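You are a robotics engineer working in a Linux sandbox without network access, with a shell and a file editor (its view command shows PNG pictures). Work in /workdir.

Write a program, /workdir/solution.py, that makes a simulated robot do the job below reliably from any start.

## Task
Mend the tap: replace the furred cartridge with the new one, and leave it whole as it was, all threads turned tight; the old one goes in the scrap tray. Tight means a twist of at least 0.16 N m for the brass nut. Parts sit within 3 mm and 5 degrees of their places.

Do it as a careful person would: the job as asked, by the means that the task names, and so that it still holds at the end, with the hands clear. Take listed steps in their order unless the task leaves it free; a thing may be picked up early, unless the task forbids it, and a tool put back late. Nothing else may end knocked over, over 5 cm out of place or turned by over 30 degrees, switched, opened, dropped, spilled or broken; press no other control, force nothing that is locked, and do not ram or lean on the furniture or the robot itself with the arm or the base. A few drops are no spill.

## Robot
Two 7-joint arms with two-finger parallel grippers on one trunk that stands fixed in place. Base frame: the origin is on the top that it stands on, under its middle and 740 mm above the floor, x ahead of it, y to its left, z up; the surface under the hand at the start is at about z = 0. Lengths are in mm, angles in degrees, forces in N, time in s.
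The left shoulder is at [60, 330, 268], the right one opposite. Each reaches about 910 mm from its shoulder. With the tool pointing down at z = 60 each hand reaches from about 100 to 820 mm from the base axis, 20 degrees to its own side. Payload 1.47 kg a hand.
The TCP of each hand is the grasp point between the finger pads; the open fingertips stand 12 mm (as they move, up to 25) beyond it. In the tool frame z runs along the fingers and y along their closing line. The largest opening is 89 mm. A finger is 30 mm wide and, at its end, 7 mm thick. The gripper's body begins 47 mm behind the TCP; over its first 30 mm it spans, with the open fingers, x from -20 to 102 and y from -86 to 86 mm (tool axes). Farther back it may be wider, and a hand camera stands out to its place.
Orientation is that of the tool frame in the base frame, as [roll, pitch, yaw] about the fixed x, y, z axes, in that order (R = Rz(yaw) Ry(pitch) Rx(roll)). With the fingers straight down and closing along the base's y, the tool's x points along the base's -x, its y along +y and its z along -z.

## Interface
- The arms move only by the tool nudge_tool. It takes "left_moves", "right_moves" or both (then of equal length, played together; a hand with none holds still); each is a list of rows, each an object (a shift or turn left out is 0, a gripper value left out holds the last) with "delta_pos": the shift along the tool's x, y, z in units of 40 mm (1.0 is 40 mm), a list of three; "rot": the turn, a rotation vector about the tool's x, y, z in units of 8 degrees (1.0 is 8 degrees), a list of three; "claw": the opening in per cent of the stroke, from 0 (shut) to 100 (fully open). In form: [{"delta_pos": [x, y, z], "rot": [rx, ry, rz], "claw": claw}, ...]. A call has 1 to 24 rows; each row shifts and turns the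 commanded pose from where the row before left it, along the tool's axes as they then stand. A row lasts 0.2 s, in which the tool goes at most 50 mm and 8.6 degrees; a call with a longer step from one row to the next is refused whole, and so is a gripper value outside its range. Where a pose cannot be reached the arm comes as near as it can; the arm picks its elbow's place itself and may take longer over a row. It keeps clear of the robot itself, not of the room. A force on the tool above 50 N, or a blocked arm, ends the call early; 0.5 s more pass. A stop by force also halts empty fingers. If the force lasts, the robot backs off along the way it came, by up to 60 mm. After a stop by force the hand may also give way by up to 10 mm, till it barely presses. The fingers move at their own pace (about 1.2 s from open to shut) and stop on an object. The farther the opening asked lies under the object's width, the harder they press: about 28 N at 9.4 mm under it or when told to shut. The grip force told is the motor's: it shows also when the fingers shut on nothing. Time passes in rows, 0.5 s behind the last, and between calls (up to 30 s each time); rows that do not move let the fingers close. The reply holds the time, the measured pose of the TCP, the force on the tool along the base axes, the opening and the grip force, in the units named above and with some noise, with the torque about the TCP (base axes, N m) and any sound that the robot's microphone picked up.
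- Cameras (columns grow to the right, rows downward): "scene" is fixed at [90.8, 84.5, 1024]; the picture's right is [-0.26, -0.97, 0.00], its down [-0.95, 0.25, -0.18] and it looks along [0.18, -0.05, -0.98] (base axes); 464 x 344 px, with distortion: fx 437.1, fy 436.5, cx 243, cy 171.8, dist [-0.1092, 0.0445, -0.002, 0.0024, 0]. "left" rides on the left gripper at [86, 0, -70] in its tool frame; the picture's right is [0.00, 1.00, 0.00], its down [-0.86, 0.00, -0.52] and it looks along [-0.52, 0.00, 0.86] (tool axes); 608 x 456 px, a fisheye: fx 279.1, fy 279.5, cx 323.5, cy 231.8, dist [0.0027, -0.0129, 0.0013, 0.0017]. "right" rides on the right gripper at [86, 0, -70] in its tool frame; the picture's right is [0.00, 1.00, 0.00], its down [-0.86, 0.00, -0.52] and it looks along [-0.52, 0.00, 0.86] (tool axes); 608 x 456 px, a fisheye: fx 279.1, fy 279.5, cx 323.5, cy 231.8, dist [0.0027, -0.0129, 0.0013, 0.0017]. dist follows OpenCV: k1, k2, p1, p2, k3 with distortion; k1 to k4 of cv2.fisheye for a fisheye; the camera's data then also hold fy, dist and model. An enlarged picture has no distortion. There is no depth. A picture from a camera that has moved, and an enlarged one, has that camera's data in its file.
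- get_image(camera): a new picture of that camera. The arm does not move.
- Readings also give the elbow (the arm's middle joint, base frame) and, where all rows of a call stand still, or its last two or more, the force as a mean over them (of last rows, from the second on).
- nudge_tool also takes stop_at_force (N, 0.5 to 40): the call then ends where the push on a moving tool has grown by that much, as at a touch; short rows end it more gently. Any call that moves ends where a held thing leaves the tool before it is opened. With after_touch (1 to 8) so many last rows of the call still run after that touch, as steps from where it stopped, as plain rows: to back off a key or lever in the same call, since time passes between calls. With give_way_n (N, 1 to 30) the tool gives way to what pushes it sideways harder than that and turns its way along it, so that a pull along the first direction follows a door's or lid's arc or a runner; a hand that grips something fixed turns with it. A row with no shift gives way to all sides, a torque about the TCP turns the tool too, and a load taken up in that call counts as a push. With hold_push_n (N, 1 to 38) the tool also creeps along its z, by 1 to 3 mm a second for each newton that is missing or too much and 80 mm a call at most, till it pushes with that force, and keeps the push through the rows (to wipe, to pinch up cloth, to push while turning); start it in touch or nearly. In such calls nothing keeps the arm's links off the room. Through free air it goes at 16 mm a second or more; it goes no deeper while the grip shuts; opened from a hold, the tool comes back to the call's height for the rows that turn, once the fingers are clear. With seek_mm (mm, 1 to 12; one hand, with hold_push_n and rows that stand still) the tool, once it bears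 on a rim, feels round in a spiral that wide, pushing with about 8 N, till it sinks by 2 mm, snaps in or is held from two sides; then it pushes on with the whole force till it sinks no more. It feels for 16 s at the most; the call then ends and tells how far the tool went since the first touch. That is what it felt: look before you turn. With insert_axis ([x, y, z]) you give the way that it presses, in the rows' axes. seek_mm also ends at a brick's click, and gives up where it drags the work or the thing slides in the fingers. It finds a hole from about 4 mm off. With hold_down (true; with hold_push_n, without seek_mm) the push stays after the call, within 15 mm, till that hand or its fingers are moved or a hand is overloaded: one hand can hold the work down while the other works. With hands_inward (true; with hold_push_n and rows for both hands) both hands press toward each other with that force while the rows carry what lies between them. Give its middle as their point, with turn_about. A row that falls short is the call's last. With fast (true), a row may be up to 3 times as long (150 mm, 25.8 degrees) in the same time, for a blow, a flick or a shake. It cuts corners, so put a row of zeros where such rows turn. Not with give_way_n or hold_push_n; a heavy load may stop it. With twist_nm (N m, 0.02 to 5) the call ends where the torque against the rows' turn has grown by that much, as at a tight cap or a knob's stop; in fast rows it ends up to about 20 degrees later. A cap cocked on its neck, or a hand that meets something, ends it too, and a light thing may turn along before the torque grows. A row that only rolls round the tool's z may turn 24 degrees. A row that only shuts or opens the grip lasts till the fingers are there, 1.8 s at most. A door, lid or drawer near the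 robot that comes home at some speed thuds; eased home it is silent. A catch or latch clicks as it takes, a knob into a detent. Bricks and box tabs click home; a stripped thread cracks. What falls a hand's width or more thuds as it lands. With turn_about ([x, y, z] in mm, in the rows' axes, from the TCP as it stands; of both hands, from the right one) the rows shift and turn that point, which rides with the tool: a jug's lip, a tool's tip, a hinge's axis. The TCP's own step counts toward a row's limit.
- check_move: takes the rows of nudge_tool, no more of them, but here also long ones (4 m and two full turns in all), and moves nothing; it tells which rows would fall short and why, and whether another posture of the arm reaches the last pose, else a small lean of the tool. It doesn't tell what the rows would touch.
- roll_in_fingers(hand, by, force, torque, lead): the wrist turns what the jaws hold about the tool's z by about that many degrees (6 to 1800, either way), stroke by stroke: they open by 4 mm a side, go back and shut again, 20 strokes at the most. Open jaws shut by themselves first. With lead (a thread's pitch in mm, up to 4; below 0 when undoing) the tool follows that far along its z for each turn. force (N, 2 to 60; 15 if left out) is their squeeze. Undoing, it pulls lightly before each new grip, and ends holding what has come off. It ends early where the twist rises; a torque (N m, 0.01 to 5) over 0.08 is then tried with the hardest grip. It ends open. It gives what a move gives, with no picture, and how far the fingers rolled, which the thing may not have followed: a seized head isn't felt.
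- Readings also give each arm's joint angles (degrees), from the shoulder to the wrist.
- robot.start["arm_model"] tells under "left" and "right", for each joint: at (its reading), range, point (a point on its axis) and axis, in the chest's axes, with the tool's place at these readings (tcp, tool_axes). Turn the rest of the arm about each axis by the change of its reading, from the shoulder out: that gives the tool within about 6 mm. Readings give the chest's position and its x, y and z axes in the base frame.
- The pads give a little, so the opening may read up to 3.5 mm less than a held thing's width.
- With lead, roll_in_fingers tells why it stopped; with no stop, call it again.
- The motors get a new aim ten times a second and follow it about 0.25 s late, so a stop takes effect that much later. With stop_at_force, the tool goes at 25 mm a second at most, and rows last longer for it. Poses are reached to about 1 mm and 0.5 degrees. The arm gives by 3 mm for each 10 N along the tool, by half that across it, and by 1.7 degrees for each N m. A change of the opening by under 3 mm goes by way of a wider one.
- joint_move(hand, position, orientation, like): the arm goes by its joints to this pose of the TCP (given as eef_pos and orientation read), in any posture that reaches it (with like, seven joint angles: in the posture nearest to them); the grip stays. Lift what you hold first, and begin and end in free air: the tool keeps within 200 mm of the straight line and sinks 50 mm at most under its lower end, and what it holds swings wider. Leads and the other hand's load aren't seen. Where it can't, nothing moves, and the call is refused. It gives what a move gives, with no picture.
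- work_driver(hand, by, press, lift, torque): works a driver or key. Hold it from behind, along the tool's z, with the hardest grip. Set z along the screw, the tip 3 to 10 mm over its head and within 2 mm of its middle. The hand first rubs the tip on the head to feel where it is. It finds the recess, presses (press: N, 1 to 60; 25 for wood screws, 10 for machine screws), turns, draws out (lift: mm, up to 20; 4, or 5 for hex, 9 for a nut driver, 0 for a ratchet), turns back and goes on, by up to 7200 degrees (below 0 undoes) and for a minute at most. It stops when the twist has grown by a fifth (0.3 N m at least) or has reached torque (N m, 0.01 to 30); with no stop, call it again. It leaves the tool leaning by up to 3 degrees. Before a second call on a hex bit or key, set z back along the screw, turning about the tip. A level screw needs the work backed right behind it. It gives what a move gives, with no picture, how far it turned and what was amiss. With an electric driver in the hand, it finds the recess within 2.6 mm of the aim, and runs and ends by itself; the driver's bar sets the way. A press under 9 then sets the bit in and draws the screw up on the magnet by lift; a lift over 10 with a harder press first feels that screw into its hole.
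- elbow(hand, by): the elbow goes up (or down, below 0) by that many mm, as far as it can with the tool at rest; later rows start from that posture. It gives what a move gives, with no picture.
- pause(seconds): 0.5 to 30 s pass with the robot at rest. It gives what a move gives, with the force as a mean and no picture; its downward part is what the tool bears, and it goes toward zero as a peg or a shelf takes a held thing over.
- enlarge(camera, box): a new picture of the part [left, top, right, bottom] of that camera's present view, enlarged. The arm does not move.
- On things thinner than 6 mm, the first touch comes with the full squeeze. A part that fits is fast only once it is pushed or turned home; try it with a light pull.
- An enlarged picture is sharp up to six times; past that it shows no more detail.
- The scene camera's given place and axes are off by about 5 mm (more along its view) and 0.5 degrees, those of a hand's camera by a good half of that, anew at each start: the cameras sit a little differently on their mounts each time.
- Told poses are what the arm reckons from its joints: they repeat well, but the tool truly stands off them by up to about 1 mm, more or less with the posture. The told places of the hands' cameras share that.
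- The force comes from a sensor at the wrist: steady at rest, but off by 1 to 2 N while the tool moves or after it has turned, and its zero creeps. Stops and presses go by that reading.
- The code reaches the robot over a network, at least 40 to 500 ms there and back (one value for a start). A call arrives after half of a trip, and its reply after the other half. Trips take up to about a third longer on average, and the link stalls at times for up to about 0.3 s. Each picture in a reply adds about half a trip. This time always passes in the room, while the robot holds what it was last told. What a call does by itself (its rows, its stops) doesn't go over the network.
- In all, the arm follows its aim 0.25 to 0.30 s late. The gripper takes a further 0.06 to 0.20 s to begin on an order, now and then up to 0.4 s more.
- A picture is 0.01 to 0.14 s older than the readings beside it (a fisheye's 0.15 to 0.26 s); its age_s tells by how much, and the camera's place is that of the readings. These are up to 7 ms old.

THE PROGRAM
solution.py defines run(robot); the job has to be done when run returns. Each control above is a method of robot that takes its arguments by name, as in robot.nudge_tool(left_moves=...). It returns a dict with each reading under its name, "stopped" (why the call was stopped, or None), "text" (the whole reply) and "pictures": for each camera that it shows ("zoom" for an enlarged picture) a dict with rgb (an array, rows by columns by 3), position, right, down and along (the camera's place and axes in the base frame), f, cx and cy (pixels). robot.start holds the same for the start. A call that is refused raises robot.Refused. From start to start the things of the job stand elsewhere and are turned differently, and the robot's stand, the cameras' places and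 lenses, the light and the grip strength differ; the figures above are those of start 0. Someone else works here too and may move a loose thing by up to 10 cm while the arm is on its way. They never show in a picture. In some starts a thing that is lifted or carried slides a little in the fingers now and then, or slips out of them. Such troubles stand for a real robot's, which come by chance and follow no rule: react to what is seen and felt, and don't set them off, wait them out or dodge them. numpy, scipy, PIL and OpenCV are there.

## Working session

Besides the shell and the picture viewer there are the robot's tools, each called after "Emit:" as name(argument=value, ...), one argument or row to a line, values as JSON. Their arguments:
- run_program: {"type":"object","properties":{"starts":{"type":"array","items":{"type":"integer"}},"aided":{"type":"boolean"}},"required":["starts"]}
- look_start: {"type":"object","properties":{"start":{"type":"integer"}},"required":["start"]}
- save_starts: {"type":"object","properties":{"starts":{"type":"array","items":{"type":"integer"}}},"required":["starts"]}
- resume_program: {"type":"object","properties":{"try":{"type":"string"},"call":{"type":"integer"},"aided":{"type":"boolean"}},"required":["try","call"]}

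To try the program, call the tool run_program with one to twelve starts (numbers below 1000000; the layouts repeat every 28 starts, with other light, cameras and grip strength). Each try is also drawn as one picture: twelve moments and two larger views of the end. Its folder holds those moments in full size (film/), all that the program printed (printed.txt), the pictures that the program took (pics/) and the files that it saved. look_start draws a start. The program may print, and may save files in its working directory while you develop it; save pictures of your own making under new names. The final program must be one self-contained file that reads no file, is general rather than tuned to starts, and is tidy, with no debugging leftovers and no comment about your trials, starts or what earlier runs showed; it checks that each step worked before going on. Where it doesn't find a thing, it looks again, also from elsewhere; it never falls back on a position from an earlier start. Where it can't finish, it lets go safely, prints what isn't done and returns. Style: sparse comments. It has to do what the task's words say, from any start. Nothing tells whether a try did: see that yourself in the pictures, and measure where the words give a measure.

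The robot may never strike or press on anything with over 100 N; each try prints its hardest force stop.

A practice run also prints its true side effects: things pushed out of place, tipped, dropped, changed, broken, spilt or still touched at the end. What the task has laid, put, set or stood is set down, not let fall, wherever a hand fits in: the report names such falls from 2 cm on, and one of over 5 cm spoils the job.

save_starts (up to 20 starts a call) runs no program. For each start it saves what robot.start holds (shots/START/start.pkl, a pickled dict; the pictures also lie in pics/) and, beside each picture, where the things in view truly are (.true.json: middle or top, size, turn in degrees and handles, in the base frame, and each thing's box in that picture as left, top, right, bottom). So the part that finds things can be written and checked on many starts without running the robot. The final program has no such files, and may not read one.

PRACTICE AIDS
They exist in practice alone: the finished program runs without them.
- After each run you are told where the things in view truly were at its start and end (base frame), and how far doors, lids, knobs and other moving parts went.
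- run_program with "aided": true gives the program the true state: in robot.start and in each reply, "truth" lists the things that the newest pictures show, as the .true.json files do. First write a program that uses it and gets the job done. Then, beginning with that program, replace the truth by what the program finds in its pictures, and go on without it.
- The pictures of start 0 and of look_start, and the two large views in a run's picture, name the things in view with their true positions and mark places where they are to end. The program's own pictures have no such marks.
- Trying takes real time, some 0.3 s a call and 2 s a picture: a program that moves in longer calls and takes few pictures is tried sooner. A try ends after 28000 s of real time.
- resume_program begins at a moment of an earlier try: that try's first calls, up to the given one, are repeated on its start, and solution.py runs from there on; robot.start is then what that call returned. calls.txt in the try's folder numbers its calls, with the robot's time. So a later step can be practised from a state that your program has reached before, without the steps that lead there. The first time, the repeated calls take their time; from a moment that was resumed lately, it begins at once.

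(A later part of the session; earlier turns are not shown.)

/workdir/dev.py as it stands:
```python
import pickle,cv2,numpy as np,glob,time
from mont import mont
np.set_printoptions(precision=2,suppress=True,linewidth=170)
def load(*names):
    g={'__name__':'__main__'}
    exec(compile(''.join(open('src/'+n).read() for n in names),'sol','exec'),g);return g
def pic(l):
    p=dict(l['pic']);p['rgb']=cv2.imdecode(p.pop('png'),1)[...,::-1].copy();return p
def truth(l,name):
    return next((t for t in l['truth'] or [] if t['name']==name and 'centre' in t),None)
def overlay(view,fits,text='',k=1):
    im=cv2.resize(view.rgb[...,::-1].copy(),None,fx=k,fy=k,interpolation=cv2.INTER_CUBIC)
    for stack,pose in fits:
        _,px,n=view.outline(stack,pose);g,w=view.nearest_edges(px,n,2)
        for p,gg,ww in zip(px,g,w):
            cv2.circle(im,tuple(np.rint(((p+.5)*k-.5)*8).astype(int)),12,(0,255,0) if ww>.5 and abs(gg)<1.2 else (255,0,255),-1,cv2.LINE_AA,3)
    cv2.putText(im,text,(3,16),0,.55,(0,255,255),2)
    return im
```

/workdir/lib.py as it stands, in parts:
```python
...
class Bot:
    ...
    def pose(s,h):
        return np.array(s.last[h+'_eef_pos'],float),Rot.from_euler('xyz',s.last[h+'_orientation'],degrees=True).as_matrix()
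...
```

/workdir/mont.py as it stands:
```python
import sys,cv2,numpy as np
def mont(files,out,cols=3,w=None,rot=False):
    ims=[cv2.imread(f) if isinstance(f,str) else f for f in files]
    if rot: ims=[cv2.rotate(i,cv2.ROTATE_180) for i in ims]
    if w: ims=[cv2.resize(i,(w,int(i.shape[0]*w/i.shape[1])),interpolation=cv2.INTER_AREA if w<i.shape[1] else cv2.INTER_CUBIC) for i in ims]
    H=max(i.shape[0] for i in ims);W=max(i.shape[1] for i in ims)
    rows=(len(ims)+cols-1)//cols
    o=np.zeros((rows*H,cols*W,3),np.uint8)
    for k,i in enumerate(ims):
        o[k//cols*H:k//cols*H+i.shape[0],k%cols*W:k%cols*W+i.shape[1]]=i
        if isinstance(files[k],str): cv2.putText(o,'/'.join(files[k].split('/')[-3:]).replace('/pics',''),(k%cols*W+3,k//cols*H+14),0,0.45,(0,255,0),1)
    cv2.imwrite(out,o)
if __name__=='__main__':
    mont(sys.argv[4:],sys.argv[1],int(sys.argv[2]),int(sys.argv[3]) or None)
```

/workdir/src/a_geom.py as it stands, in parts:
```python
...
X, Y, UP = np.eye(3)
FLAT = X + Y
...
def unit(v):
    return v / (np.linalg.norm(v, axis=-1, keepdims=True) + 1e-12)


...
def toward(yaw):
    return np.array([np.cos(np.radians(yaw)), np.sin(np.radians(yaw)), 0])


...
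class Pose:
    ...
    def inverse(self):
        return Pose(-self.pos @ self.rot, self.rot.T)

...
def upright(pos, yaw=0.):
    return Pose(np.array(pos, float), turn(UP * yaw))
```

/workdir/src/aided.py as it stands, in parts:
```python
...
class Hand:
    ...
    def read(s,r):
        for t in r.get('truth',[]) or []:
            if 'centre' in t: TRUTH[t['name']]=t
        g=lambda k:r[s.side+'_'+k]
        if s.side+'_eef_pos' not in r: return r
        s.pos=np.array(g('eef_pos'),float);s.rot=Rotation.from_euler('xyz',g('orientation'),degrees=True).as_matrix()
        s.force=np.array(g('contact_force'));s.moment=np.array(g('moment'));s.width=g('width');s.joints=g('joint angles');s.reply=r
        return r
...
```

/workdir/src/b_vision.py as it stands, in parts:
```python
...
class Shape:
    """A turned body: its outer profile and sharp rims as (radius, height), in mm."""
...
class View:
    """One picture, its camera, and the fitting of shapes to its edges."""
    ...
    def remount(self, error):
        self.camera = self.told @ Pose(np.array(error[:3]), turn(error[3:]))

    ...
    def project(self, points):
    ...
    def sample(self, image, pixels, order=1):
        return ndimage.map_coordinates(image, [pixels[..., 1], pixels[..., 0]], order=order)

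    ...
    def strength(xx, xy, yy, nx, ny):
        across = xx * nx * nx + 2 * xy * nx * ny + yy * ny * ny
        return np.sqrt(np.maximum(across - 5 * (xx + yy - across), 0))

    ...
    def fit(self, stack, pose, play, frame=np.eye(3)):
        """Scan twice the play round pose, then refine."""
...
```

View /workdir/v/a.png

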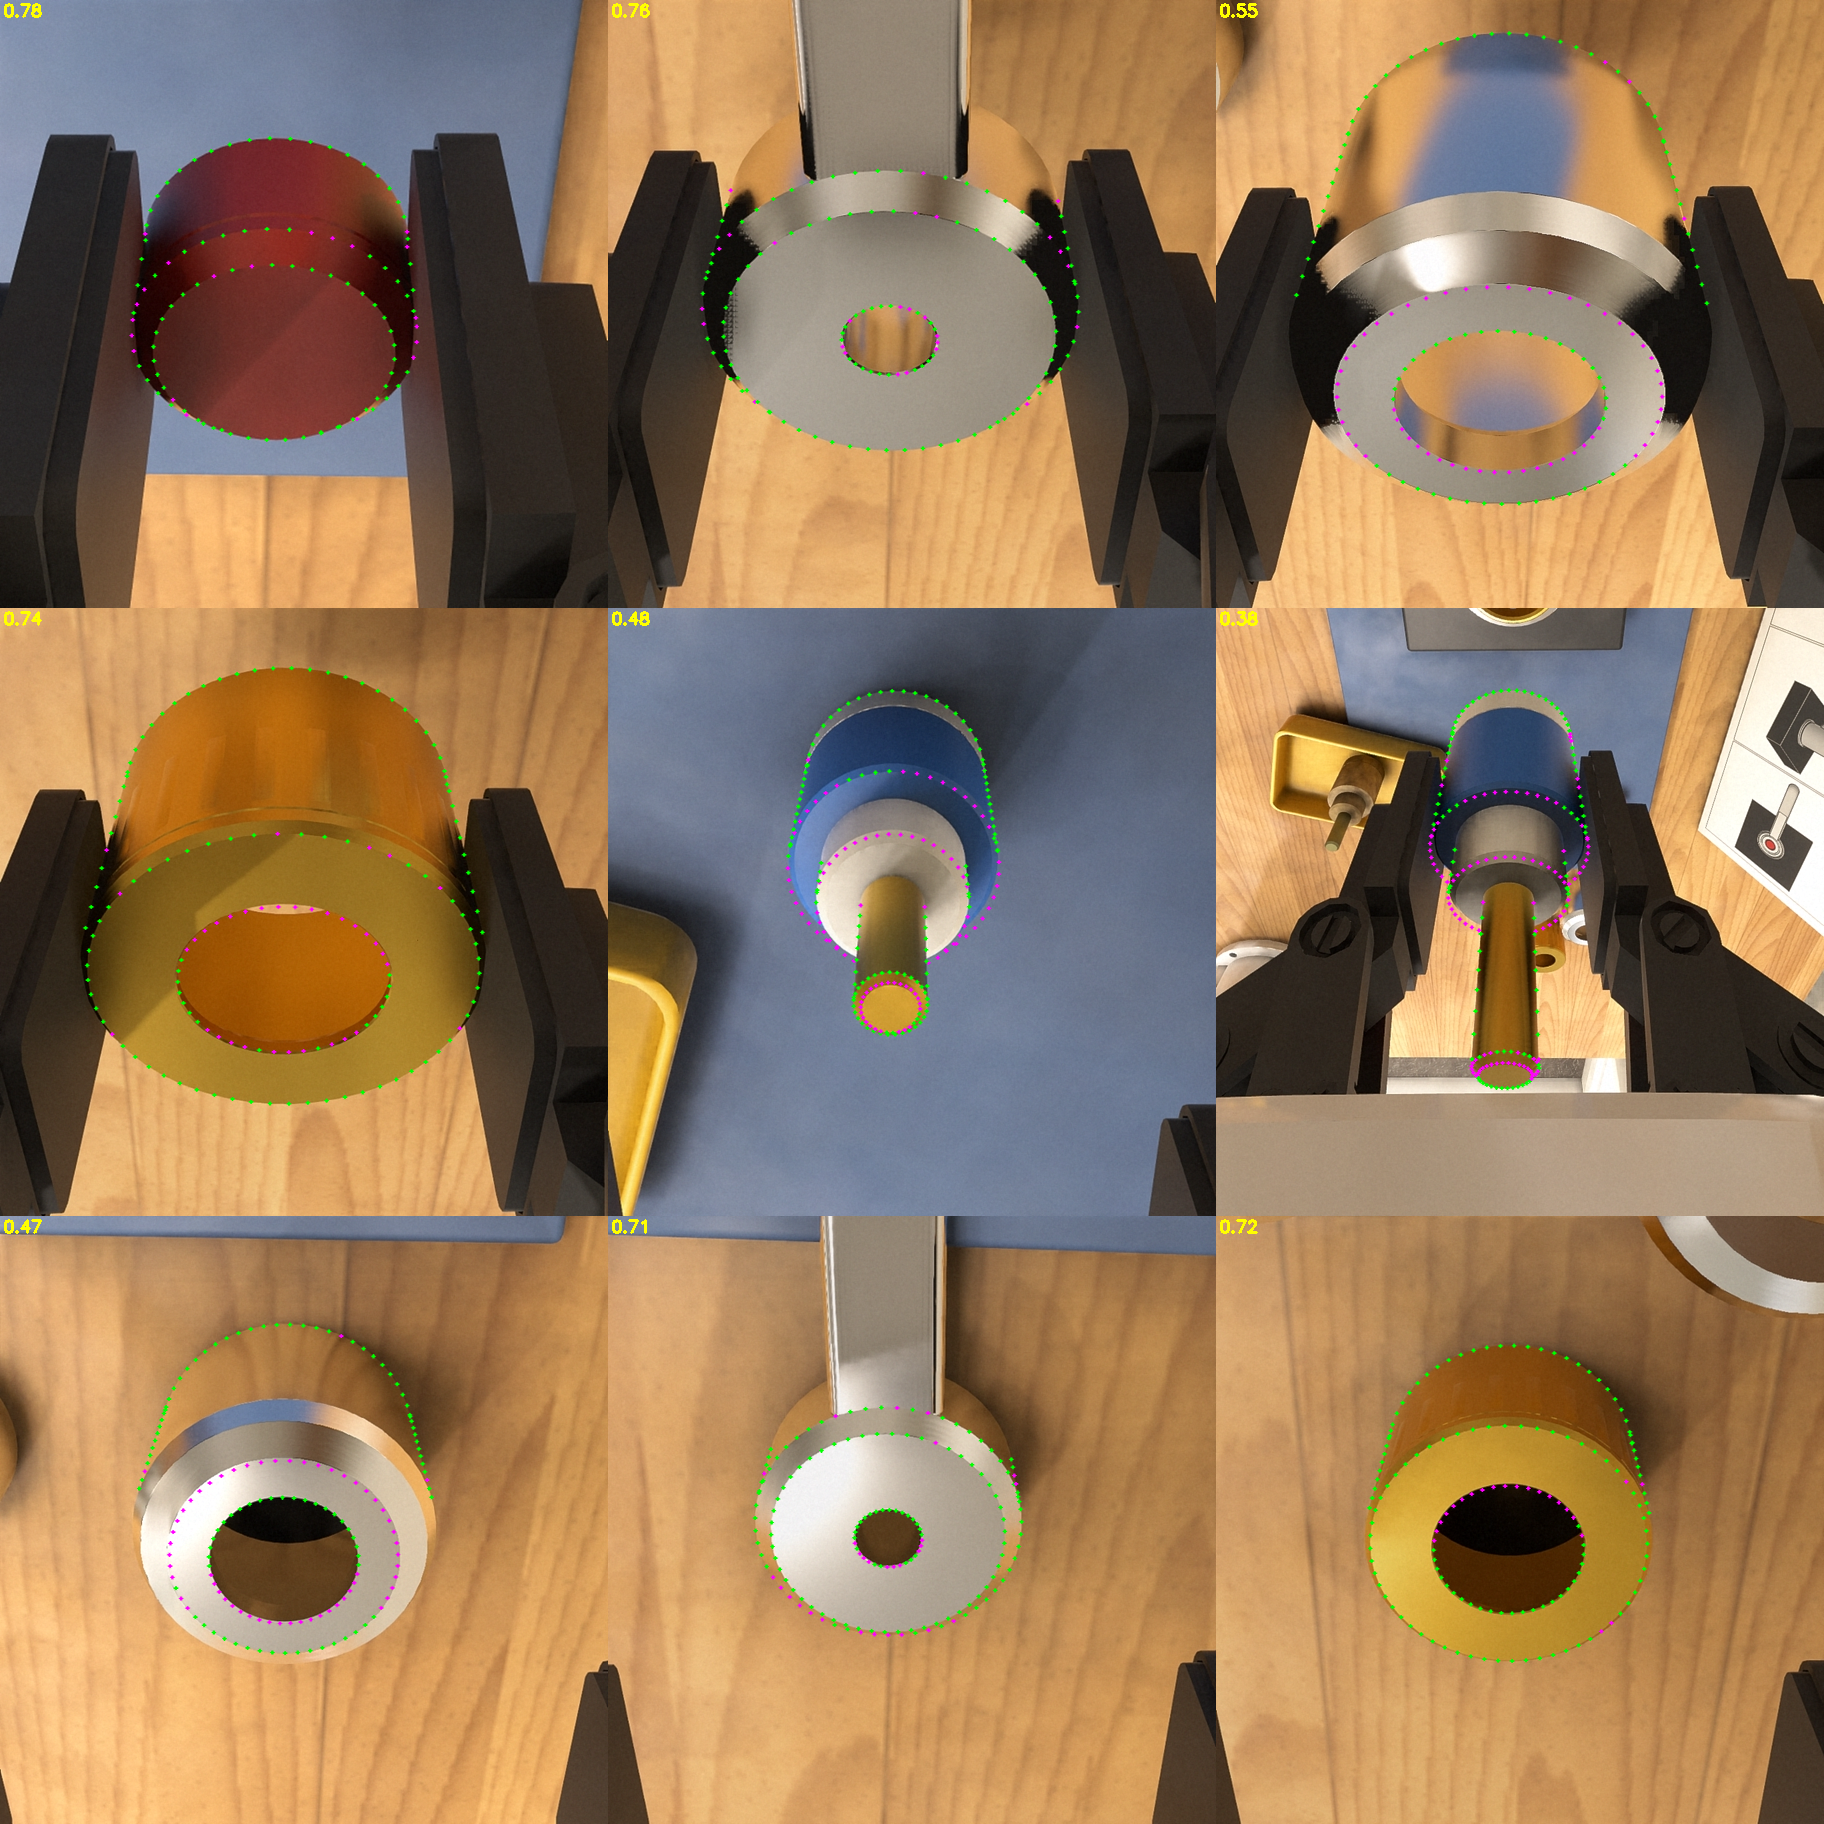

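```bash
cd /workdir; cat > t2.py <<'E'
from dev import *
from scipy import ndimage
globals().update(load('a_geom.py','b_vision.py'))
CAP=Shape(((12,0),(12,12),(10,14)),((12,0),(12,12),(10,14)))
LEVER=Shape(((22,0),(22,17),(19,20)),((22,17),(19,20),(5.5,20)),5.5)
SHROUD=Shape(((27,0),(27,38),(24.5,41),(19.5,46)),((27,0),(20,46),(12.8,46)),12.8)
NUT=Shape(((24,0),(24,32),(23,33)),((24,0),(23,33),(12.6,33)),12.5)
CART=Shape(((17.5,0),(17.5,42),(12,42.1),(12,54),(5,54.1),(5,83),(4,84)),((17.5,0),(5,83),(3.8,84)))
S={'lever cap':CAP,'tap lever':LEVER,'chrome shroud':SHROUD,'brass nut':NUT,'new cartridge':CART}
acc={}
for run in ('014_start8','014_start5','014_start2','014_start6'):
  L=pickle.load(open(f'runs/{run}/log.pkl','rb'))
  for l in L:
    if not l['tag'].startswith(('find','held')):continue
    name=l['tag'].split(' ',1)[1];t=truth(l,name)
    if name not in S or t is None:continue
    sh=S[name];p=np.array(t['centre'])-UP*sh.height/2
    if l['tag'].startswith('find') and p[2]>100:continue
    if name=='tap lever':p+=34*toward(t['yaw'])
    v=View(pic(l),np.zeros(6))
    f=v.fit([(sh,0)],upright(p),[3,3,3,1,1,0])
    print(run,l['tag'],f.pose.pos-p,'%.2f %.2f'%(f.pose.lean,f.match))
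    rs=np.arange(2,29,.1);zs=np.arange(-2,sh.height+2,.1);a=np.linspace(0,2*np.pi,90,endpoint=False)
    A=np.zeros((len(zs),len(rs)))
    d=np.c_[np.cos(a),np.sin(a),0*a];tn=np.c_[-np.sin(a),np.cos(a),0*a]
    for k,z in enumerate(zs):
        P=rs[:,None,None]*d+UP*z;px=v.project(f.pose(P));al=unit(v.project(f.pose(P+.1*tn))-px)
        s=v.strength(*(v.sample(q,px) for q in v.tensor),-al[...,1],al[...,0]);A[k]=(s/(s+.03)).mean(1)
    acc.setdefault(name,[]).append(A)
for n,As in acc.items():
    A=np.mean(As,0);zs=np.arange(-2,S[n].height+2,.1)
    m=(A==ndimage.maximum_filter(A,7));ij=np.argwhere(m);ij=ij[np.argsort(-A[m])][:16]
    print(n,len(As),[(round(2+j*.1,1),round(-2+i*.1,1),round(A[i,j],2)) for i,j in ij.tolist()])
E
python3 t2.py | sed 's/np.float64//g'
```

```text
014_start8 held lever cap [-3.23  2.02  2.19] 0.62 0.78
014_start8 held tap lever [-2.98  2.29  3.15] 1.97 0.76
014_start8 held chrome shroud [-3.36  1.72  1.66] 0.18 0.86
014_start8 held brass nut [-3.22  1.22  2.01] 0.47 0.77
014_start8 find new cartridge [-3.49  0.87  1.83] 0.74 0.73
014_start8 held new cartridge [-3.05  1.61  1.96] 0.26 0.60
014_start8 find brass nut [-3.32  1.38  0.8 ] 0.29 0.77
014_start8 held brass nut [-3.02  1.43  1.81] 0.35 0.75
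014_start8 find chrome shroud [-2.99  1.97  1.83] 0.28 0.76
014_start8 held chrome shroud [-3.1   2.31  2.22] 0.40 0.81
014_start8 find tap lever [-3.31  1.7   2.26] 0.41 0.71
014_start8 held tap lever [-3.15  2.02  2.47] 0.83 0.75
014_start8 find lever cap [-2.89  2.42  2.31] 0.43 0.80
014_start8 held lever cap [-3.24  1.66  2.28] 0.55 0.79
014_start5 held lever cap [0.54 0.56 2.84] 0.58 0.78
014_start5 held tap lever [-0.07 -0.24  3.97] 1.66 0.73
014_start5 held chrome shroud [0.03 0.03 3.23] 0.17 0.86
014_start5 held brass nut [ 0.48 -0.22  2.21] 0.17 0.78
014_start5 find new cartridge [1.28 0.26 3.48] 0.49 0.70
014_start5 held new cartridge [ 0.64 -0.53  3.48] 0.36 0.64
014_start5 find brass nut [ 0.88 -0.78  1.83] 0.24 0.72
014_start5 held brass nut [ 0.8  -0.4   2.69] 0.23 0.75
014_start5 find chrome shroud [0.56 0.51 2.9 ] 0.11 0.80
014_start5 held chrome shroud [0.58 0.91 3.09] 0.61 0.80
014_start5 find tap lever [0.24 0.09 3.42] 0.21 0.72
014_start5 held tap lever [0.56 0.92 3.22] 0.44 0.75
014_start5 find lever cap [1.15 0.05 3.52] 0.35 0.80
014_start5 held lever cap [ 0.83 -0.01  3.45] 0.25 0.78
014_start2 held lever cap [2.95 2.17 2.46] 0.12 0.74
014_start6 held lever cap [ 0.12 -2.14 -3.48] 0.33 0.79
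014_start6 held tap lever [ 0.53 -1.45 -1.74] 1.51 0.76
lever cap 8 [(10.0, 14.0, (0.52)), (12.0, 12.0, (0.48)), (12.1, 0.2, (0.32)), (12.2, 10.2, (0.23)), (14.1, 3.1, (0.12)), (14.1, 10.1, (0.12)), (12.2, 8.3, (0.11)), (16.1, 5.7, (0.11)), (16.6, 6.4, (0.11)), (17.3, 7.4, (0.1)), (12.1, 6.4, (0.1)), (12.1, 5.7, (0.1)), (16.6, 8.0, (0.09)), (22.5, 2.9, (0.09)), (15.9, 8.6, (0.09)), (12.1, 3.9, (0.09))]
tap lever 7 [(5.4, 19.7, (0.58)), (19.0, 20.0, (0.56)), (22.0, 17.0, (0.4)), (22.0, 0.3, (0.13)), (23.6, 14.2, (0.1)), (23.4, 13.4, (0.1)), (24.9, 15.4, (0.1)), (22.2, 9.2, (0.09)), (22.2, 10.1, (0.09)), (22.1, 5.7, (0.09)), (22.1, 6.3, (0.09)), (25.2, 12.2, (0.09)), (22.2, 12.7, (0.09)), (22.2, 10.7, (0.08)), (22.2, 11.4, (0.08)), (3.1, 15.7, (0.08))]
chrome shroud 6 [(12.8, 46.0, (0.59)), (20.0, 46.0, (0.54)), (25.0, 42.9, (0.45)), (27.1, 38.9, (0.33)), (27.0, 0.0, (0.21)), (13.8, 39.5, (0.2)), (12.6, 41.1, (0.18)), (26.3, -1.9, (0.18)), (10.8, 41.8, (0.17)), (11.0, 42.3, (0.17)), (15.9, 37.7, (0.15)), (11.4, 43.0, (0.14)), (9.4, 42.8, (0.14)), (22.4, 32.9, (0.14)), (9.8, 43.2, (0.14)), (18.8, 35.6, (0.13))]
brass nut 6 [(12.8, 32.9, (0.62)), (23.0, 33.0, (0.49)), (24.0, 32.1, (0.47)), (12.3, 32.0, (0.4)), (23.6, -1.1, (0.29)), (24.0, -0.1, (0.29)), (24.3, 30.7, (0.25)), (21.4, 26.2, (0.14)), (4.7, 17.5, (0.14)), (26.4, 4.6, (0.14)), (20.2, 27.1, (0.12)), (23.0, 28.9, (0.12)), (5.7, 25.5, (0.12)), (20.0, 2.4, (0.12)), (21.1, 25.1, (0.12)), (26.1, 6.0, (0.12))]
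new cartridge 4 [(3.8, 84.0, (0.49)), (5.0, 82.8, (0.42)), (12.1, 52.3, (0.38)), (17.5, 9.2, (0.35)), (12.2, 40.2, (0.34)), (17.8, 1.1, (0.33)), (17.5, 38.6, (0.3)), (4.8, 53.7, (0.29)), (16.5, 39.6, (0.27)), (16.8, 40.2, (0.27)), (10.5, 53.8, (0.23)), (9.8, 37.0, (0.18)), (10.6, 36.5, (0.17)), (15.8, 44.1, (0.15)), (5.0, 70.0, (0.14)), (14.6, 47.0, (0.14))]
```

```bash
cd /workdir; python3 - <<'E'
import re
s=open('t2.py').read()
a=s.index('CAP=');b=s.index('acc={}')
s=s[:a]+'''CAP=Shape(((12,0),(12,12),(10,14)),((12,0),(12,12),(10,14)))
LEVER=Shape(((22,0),(22,17),(19,20)),((22,17),(19,20),(5.4,20)),5.4)
SHROUD=Shape(((27,0),(27,39),(25,43),(20,46)),((27,0),(27,39),(25,43),(20,46),(12.8,46)),12.8)
NUT=Shape(((24,0),(24,32),(23,33)),((24,0),(24,32),(23,33),(12.8,33)),12.8)
CART=Shape(((17.5,0),(17.5,38.5),(16.5,40),(12,40.01),(12,52.5),(10.5,54),(5,54.01),(5,82.8),(3.8,84)),((17.5,9),(17.5,38.8),(12,40),(12,52.5),(5,54),(5,82.8),(3.8,84)))
NECK=Shape(((27,-20),(27,0),(20,0.01),(20,12)),((18,12),(27,0)),18)
S={'new cartridge':CART,'neck':NECK}
'''+s[b:]
s=s.replace("""    if not l['tag'].startswith(('find','held')):continue
""","""    if l['tag']=='target new cartridge':
        l['tag']='held neck';l['truth']=[dict(name='neck',centre=[*truth(L[1],'lever cap')['centre'][:2],129])]
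    if not l['tag'].startswith(('find','held')):continue
""")
open('t2b.py','w').write(s)
E
python3 t2b.py | sed 's/np.float64//g'
python3 - <<'E'
import pickle,cv2,numpy as np,glob
import sys;sys.path.insert(0,'/workdir')
from mont import mont
L=pickle.load(open('/workdir/runs/014_start5/log.pkl','rb'))
mont([cv2.imdecode(L[i]['pic']['png'],1) for i in (0,4,5,17,18,19,22,25,32)],'/workdir/v/a.png',3)
E
```

```text
014_start8 find new cartridge [-3.52  1.15  2.01] 0.56 0.73
014_start8 held new cartridge [-2.99  2.12  2.12] 0.20 0.57
014_start8 held neck [-3.22  1.31  1.26] 0.95 0.72
014_start5 find new cartridge [1.22 0.59 3.67] 0.30 0.72
014_start5 held new cartridge [ 0.6  -0.05  3.55] 0.25 0.60
014_start5 held neck [0.68 0.07 2.56] 0.77 0.71
new cartridge 4 [(3.8, 84.0, (0.5)), (5.0, 82.8, (0.42)), (12.0, 52.4, (0.38)), (17.5, 9.8, (0.35)), (12.2, 40.4, (0.34)), (17.7, 1.6, (0.33)), (17.5, 38.7, (0.3)), (4.8, 53.8, (0.29)), (16.8, 40.5, (0.28)), (16.5, 39.8, (0.28)), (10.5, 53.9, (0.23)), (9.8, 37.2, (0.18)), (10.7, 36.7, (0.17)), (15.8, 44.2, (0.15)), (6.1, 80.3, (0.15)), (4.9, 70.2, (0.14))]
neck 2 [(19.1, 12.9, (0.74)), (27.0, 0.3, (0.67)), (18.0, 11.5, (0.64)), (20.3, 13.7, (0.63)), (20.2, 12.9, (0.62)), (19.8, 10.6, (0.59)), (20.7, 12.7, (0.58)), (18.6, 9.4, (0.56)), (17.3, 3.2, (0.56)), (18.0, 1.0, (0.53)), (19.3, 7.6, (0.53)), (16.8, 4.8, (0.52)), (17.2, 1.7, (0.52)), (17.9, -0.1, (0.51)), (21.3, 6.4, (0.49)), (17.2, -2.0, (0.47))]
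```

View /workdir/v/a.png

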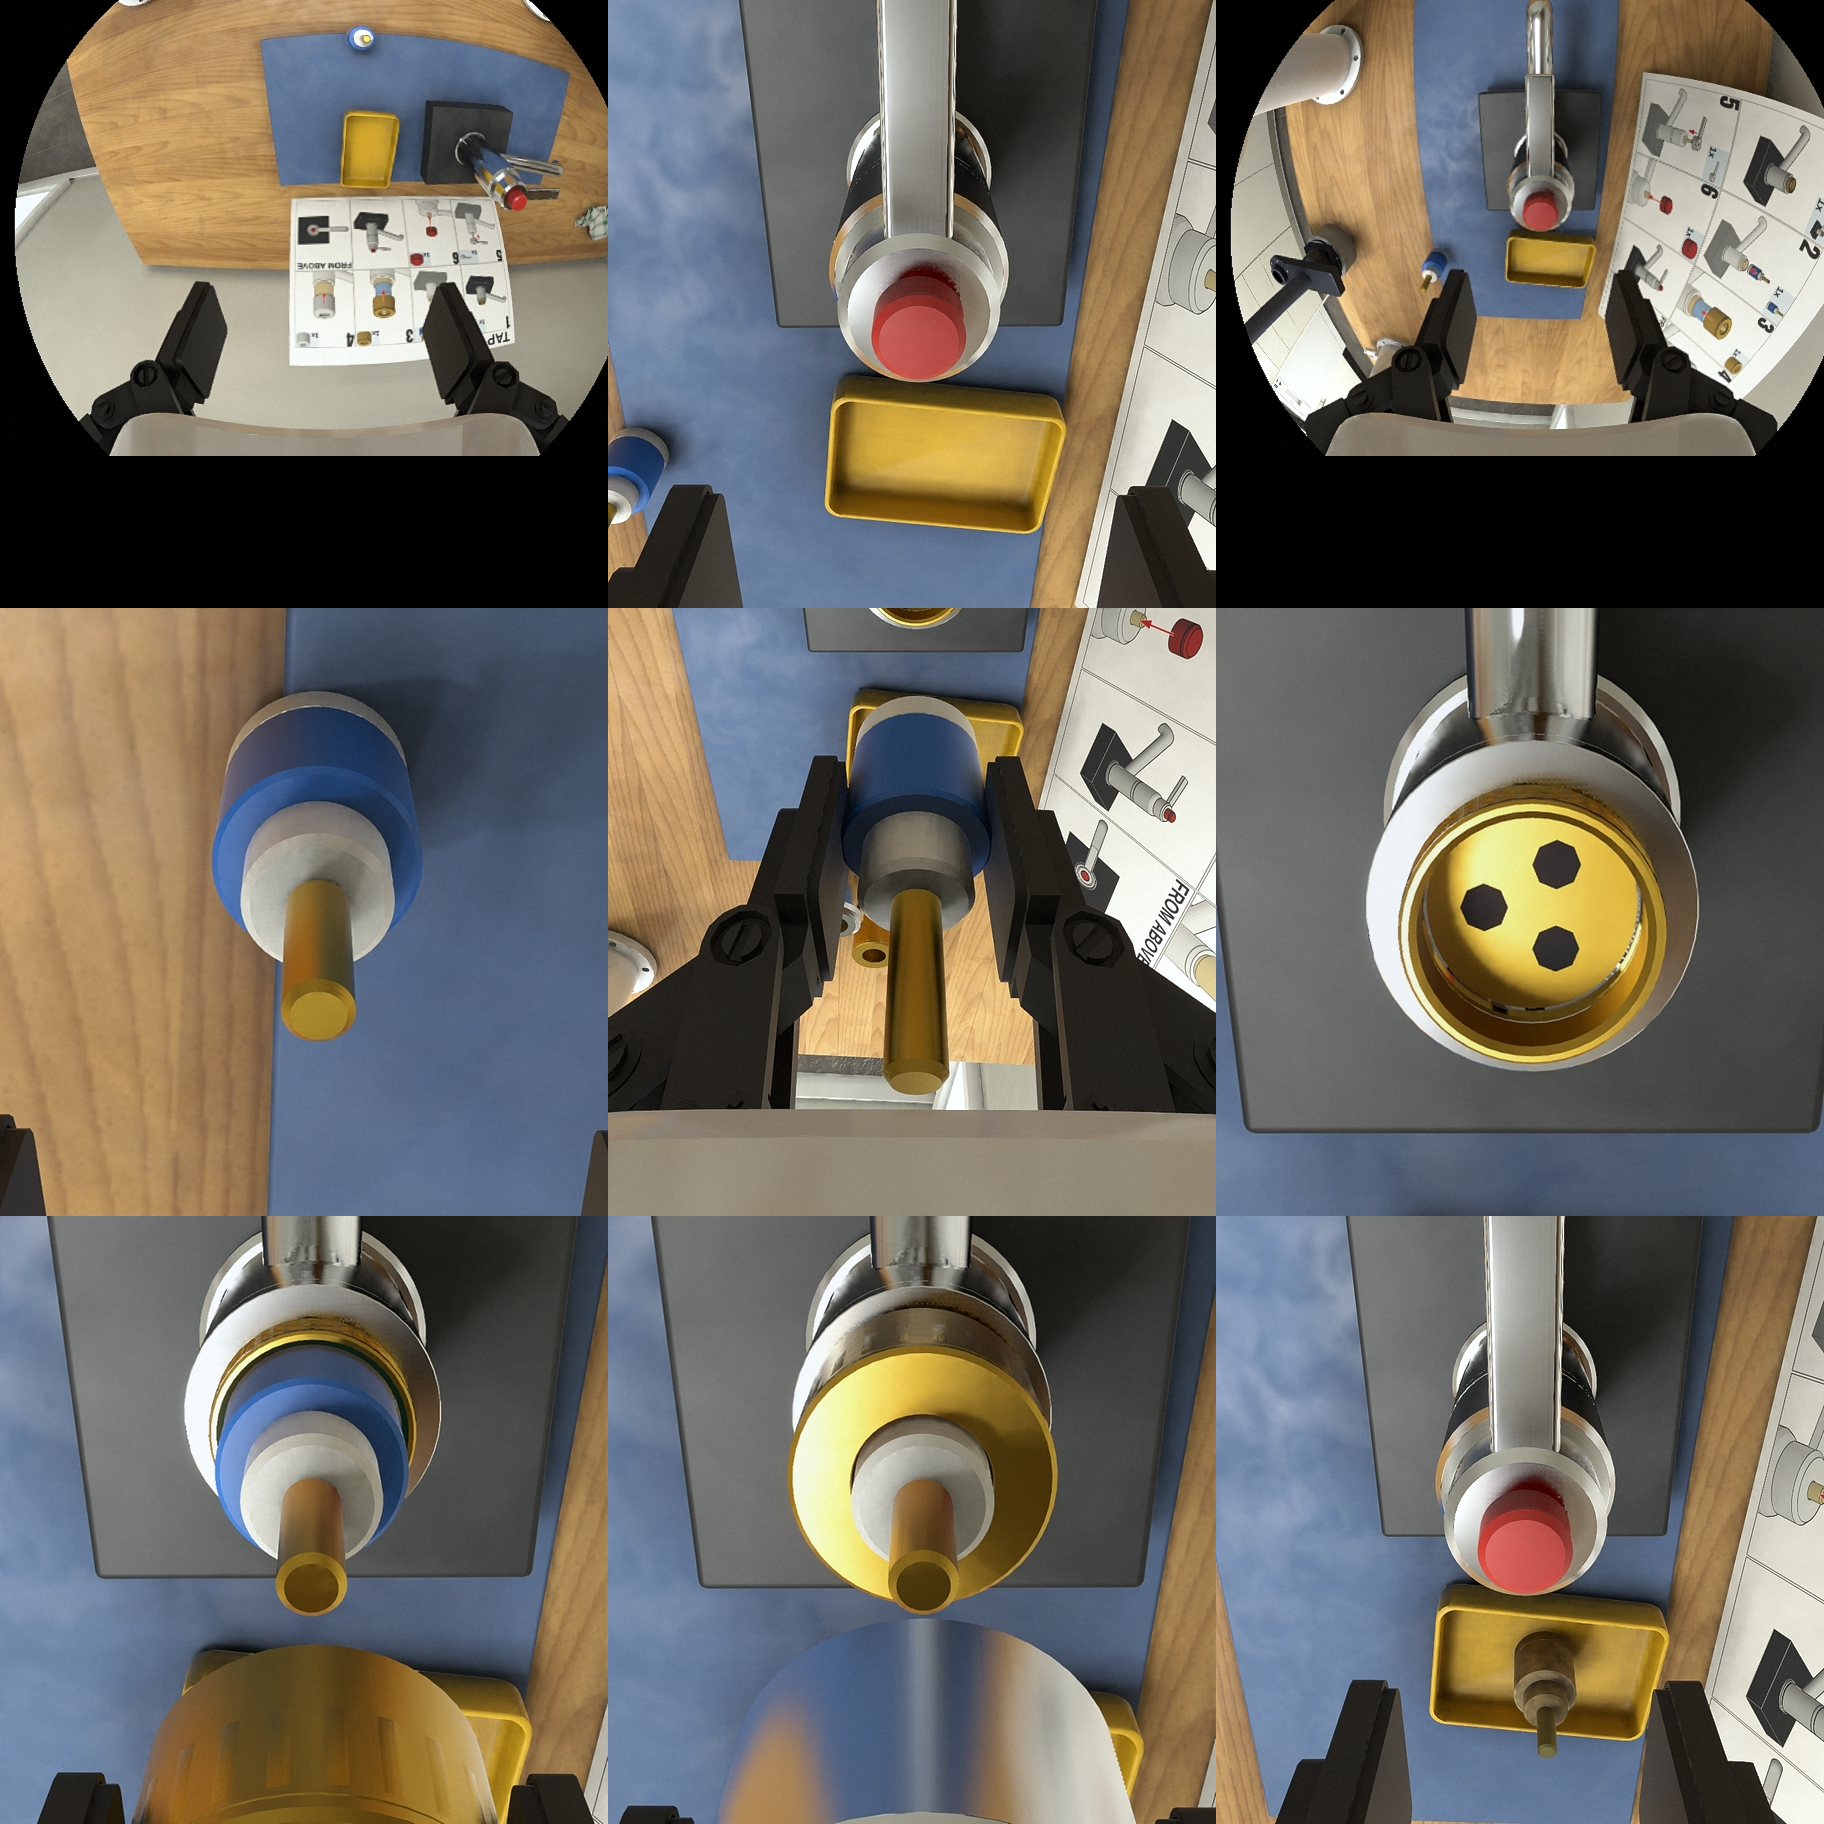

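```bash
cd /workdir; cat > shapes_tmp.py <<'E'
CAP=Shape(((12,0),(12,12),(10,14)),((12,0),(12,12),(10,14)))
LEVER=Shape(((22,0),(22,17),(19,20)),((22,17),(19,20),(5.4,20)),5.4)
SHROUD=Shape(((27,0),(27,39),(25,43),(20,46)),((27,0),(27,39),(25,43),(20,46),(12.8,46)),12.8)
NUT=Shape(((24,0),(24,32),(23,33)),((24,0),(24,32),(23,33),(12.8,33)),12.8)
CART=Shape(((16.3,0),(17.5,1.2),(17.5,38.7),(16.4,40),(12,40.01),(12,52.4),(10.5,54),(5,54.01),(5,82.8),(3.8,84)),((17.5,1.2),(17.5,9.8),(17.5,38.7),(12,40),(12,52.4),(5,54),(5,82.8),(3.8,84)))
def calibrate(sights):
    def misfit(p):
        out=[p[:3]/3,p[3:6]/.3,[(p[8]-205)/.7]]
        for view,seen in sights:
            view.remount(p[:6]);miss=view.camera.inverse()(p[6:])-seen
            along=miss@unit(seen)
            out+=[(miss-along*unit(seen))/.2,[along/.7]]
        return np.concatenate(out)
    r=least_squares(misfit,np.r_[np.zeros(6),sights[0][0].told(sights[0][1])],loss='soft_l1')
    return r
E
cat > t3.py <<'E'
from dev import *
globals().update(load('a_geom.py','b_vision.py','../shapes_tmp.py'))
ims=[]
for run in ('014_start8','014_start5','014_start2','014_start6'):
  L=pickle.load(open(f'runs/{run}/log.pkl','rb'));sights=[]
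  A=np.array(truth(L[1],'lever cap')['centre'])*FLAT
  st=[(SHROUD,123),(LEVER,170.7),(CAP,191)]
  for i in (1,2,3,4,6):
    v=View(pic(L[i]),np.zeros(6));f=v.fit(st,upright(A),[4,4,3,0,0,0]);print(run,i,f.pose.pos-A,'%.2f'%f.match,v.told.pos[2])
    sights.append((v,v.camera.inverse()(f.pose(UP*205))))
    if run=='014_start8':ims.append(overlay(v,[(st,f.pose)]))
  r=calibrate(sights);print(r.x,r.x[6:]-A,'\n',r.fun[7:].reshape(-1,4)*[.2,.2,.2,.7]);print('sd',np.sqrt(np.diag(np.linalg.inv(r.jac.T@r.jac))))
  pickle.dump(r.x,open(f'runs/{run}/cal.pkl','wb'))
  S={'lever cap':CAP,'tap lever':LEVER,'chrome shroud':SHROUD,'brass nut':NUT,'new cartridge':CART,'furred cartridge':CART}
  mount=Pose(L[6]['pos'],L[6]['rot']).inverse()@View(pic(L[6]),np.zeros(6)).told
  for l in L:
    if not l['tag'].startswith(('find','held')):continue
    name=l['tag'].split(' ',1)[1];t=truth(l,name)
    if t is None: continue
    sh=S[name];p=np.array(t['centre'])-UP*sh.height/2
    if name=='tap lever':p+=34*toward(t['yaw'])
    v=View(pic(l),r.x[:6]);f=v.fit([(sh,0)],upright(p),[2,2,2,1,1,0])
    print('  %-24s'%l['tag'],f.pose.pos-p,'%.2f %.2f'%(f.pose.lean,f.match),l['rot'].T@(f.pose(UP*sh.height/2)-l['pos']))
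mont(ims,'v/a.png',3)
E
python3 t3.py
```

```text
014_start8 1 [-3.09 -2.62  2.18] 0.62 369.2
014_start8 2 [-0.07  4.01  2.82] 0.62 369.7
014_start8 3 [2.87 1.39 2.62] 0.57 339.9
014_start8 4 [-3.56  1.49  2.59] 0.64 370.5
014_start8 6 [-3.53  1.6   2.63] 0.60 348.8
[  2.75  -0.34   2.88  -0.12   0.17   0.06 336.62 196.2  205.11] [ -0.38   0.2  205.11] 
 [[ 0.24  0.33  0.03 -0.29]
 [ 0.12  0.06  0.01  0.31]
 [-0.01 -0.16  0.   -0.05]
 [-0.16 -0.13 -0.01 -0.05]
 [-0.13  0.   -0.    0.06]]
sd [0.95 0.92 0.68 0.28 0.32 0.3  0.14 0.15 0.7 ]
  find lever cap           [-0.16  0.01 -0.11] 0.61 0.83 [ 0.59 -0.23 80.71]
  held lever cap           [-0.09  0.74 -0.28] 0.69 0.78 [ 0.72  0.24 20.38]
  find tap lever           [-0.27 -0.01  0.72] 1.80 0.71 [ 0.19 -1.   75.68]
  held tap lever           [0.14 1.01 0.68] 2.10 0.72 [ 1.12  0.51 15.52]
  find chrome shroud       [ 0.06  0.42 -0.34] 0.02 0.71 [ 0.83 -1.81 83.84]
  held chrome shroud       [-0.17  0.42 -0.8 ] 0.22 0.74 [ 0.46  0.33 20.7 ]
  find brass nut           [ 0.02 -0.36 -1.57] 0.26 0.65 [-0.53 -0.01 80.77]
  held brass nut           [-0.05 -0.06 -0.43] 0.37 0.79 [ 0.08  0.64 21.03]
  find furred cartridge    [ 0.2  -0.36  0.09] 0.52 0.64 [ -0.35  -1.16 102.81]
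  held furred cartridge    [-0.27 -0.25 -0.57] 0.32 0.60 [0.31 0.59 6.57]
  find new cartridge       [-0.   -0.35 -0.4 ] 0.61 0.78 [  0.69   0.27 102.3 ]
  held new cartridge       [ 0.23  1.   -0.4 ] 0.07 0.64 [1.38 0.61 5.6 ]
  find brass nut           [ 0.02 -0.08 -1.81] 0.34 0.80 [ 0.98  1.29 81.41]
  held brass nut           [ 0.15  0.13 -0.64] 0.36 0.78 [ 0.94  0.65 20.74]
  find chrome shroud       [ 0.36  0.59 -0.4 ] 0.40 0.75 [ 1.06 -0.22 83.4 ]
  held chrome shroud       [ 0.09  1.01 -0.25] 0.41 0.72 [ 0.93  0.29 19.45]
  find tap lever           [ 0.04  0.32 -0.22] 0.47 0.72 [ 0.42 -2.33 76.41]
  held tap lever           [-0.02  0.74 -0.01] 0.74 0.71 [ 0.84  0.75 16.51]
  find lever cap           [ 0.44  1.04 -0.14] 0.52 0.80 [ 0.94  0.54 80.75]
  held lever cap           [-0.1   0.38 -0.19] 0.60 0.79 [ 1.24  0.36 20.69]
014_start5 1 [-0.91  0.68  3.99] 0.62 370.4
014_start5 2 [ 0.74 -1.    4.11] 0.64 370.5
014_start5 3 [-0.16 -1.89  4.07] 0.59 340.9
014_start5 4 [0.39 0.11 3.71] 0.62 371.0
014_start5 6 [0.59 0.3  3.84] 0.64 349.6
[ -0.85  -0.86   3.65   0.14  -0.02   0.   383.66 199.47 205.13] [ -0.34  -0.53 205.13] 
 [[-0.12  0.04  0.    0.13]
 [ 0.02 -0.09 -0.01  0.18]
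 [ 0.05  0.12 -0.    0.27]
 [ 0.13 -0.06 -0.   -0.26]
 [-0.09 -0.01  0.   -0.08]]
sd [0.79 0.93 0.69 0.28 0.26 0.29 0.12 0.12 0.71]
  find lever cap           [-0.25 -0.75 -0.18] 0.21 0.85 [-0.73 -0.62 80.98]
  held lever cap           [-0.26 -0.45 -0.94] 0.46 0.78 [-1.32 -0.65 20.94]
  find tap lever           [-0.29 -0.67  0.83] 1.41 0.69 [-0.18 -0.86 75.07]
  held tap lever           [-0.88 -1.22  0.19] 1.53 0.69 [-0.09 -0.51 15.01]
  find chrome shroud       [-0.38 -0.72 -0.49] 0.19 0.67 [-1.   -0.59 83.59]
  held chrome shroud       [-0.79 -0.92 -0.54] 0.10 0.75 [-1.05 -0.89 19.84]
  find brass nut           [-0.18 -1.37 -1.79] 0.29 0.64 [-1.11 -0.01 81.59]
  held brass nut           [-0.34 -1.19 -1.55] 0.06 0.80 [-0.51 -0.76 20.55]
  find furred cartridge    [-0.18 -0.48 -0.37] 0.22 0.64 [ -0.49   0.69 102.07]
  held furred cartridge    [-0.53 -0.49 -0.16] 0.18 0.61 [-1.   -1.03  5.96]
  find new cartridge       [ 0.35 -0.13  0.01] 0.22 0.78 [  0.11   0.31 101.69]
  held new cartridge       [-0.21 -0.83 -0.27] 0.37 0.67 [-0.77 -1.04  6.97]
  find brass nut           [ 0.05 -1.66 -2.08] 0.20 0.77 [-0.06 -0.21 80.68]
  held brass nut           [-0.02 -1.38 -1.08] 0.23 0.75 [-1.47 -0.73 22.28]
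  find chrome shroud       [-0.3  -0.24 -0.68] 0.10 0.76 [ 0.41 -1.64 84.28]
  held chrome shroud       [-0.23 -0.04 -0.68] 0.58 0.71 [-0.09 -0.98 20.57]
  find tap lever           [-0.62 -0.8  -0.39] 0.13 0.73 [-0.81 -1.74 75.8 ]
  held tap lever           [-0.24 -0.09 -0.57] 0.38 0.71 [-0.84 -0.85 16.06]
  find lever cap           [ 0.32 -0.79 -0.21] 0.25 0.80 [-0.9   0.7  81.12]
  held lever cap           [ 0.01 -1.   -0.32] 0.12 0.78 [-1.42 -0.77 20.92]
014_start2 1 [-0.9   3.61  3.16] 0.61 370.6
014_start2 2 [ 3.34 -0.78  3.45] 0.61 370.2
014_start2 3 [-0.07 -2.37  3.16] 0.61 340.4
014_start2 4 [2.53 2.98 3.07] 0.59 370.7
014_start2 6 [2.7  2.66 3.3 ] 0.61 349.5
[ -2.67  -1.15   3.06  -0.09  -0.13  -0.04 341.33  41.65 205.13] [  0.33   0.65 205.13] 
 [[-0.01  0.01  0.   -0.06]
 [-0.11 -0.03 -0.    0.25]
 [ 0.06 -0.02 -0.   -0.08]
 [ 0.05  0.24  0.01 -0.06]
 [ 0.   -0.15 -0.   -0.02]]
sd [0.87 0.89 0.68 0.27 0.29 0.29 0.12 0.12 0.71]
  find lever cap           [ 0.51  0.34 -0.07] 0.50 0.76 [ 0.63  0.93 80.97]
  held lever cap           [ 0.69  0.15 -0.61] 0.21 0.74 [ 0.05  0.37 20.71]
014_start6 1 [-0.15 -0.24 -3.08] 0.63 370.2
014_start6 2 [-1.45 -2.54 -2.44] 0.62 371.2
014_start6 3 [-2.72 -0.83 -2.64] 0.62 340.2
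014_start6 4 [-0.33 -1.84 -2.52] 0.64 371.3
014_start6 6 [-0.09 -1.92 -2.54] 0.63 349.1
[ -0.81   0.07  -2.6   -0.16  -0.09  -0.04 345.68 101.96 204.91] [ -1.32  -1.04 204.91] 
 [[-0.    0.21  0.01 -0.46]
 [-0.22  0.04  0.    0.19]
 [ 0.16 -0.12 -0.   -0.15]
 [ 0.15 -0.04 -0.    0.07]
 [-0.11 -0.04 -0.    0.03]]
sd [0.88 0.96 0.68 0.29 0.28 0.3  0.14 0.13 0.7 ]
  find lever cap           [-1.18 -1.36 -0.4 ] 0.50 0.82 [-0.6  -1.07 81.41]
  held lever cap           [-0.92 -1.17 -0.98] 0.51 0.79 [-1.35 -0.36 20.87]
  find tap lever           [-1.21 -1.36  1.01] 1.81 0.64 [-0.78 -1.52 74.81]
  held tap lever           [-0.5  -0.46  0.77] 1.62 0.72 [-0.68 -0.28 15.14]
```

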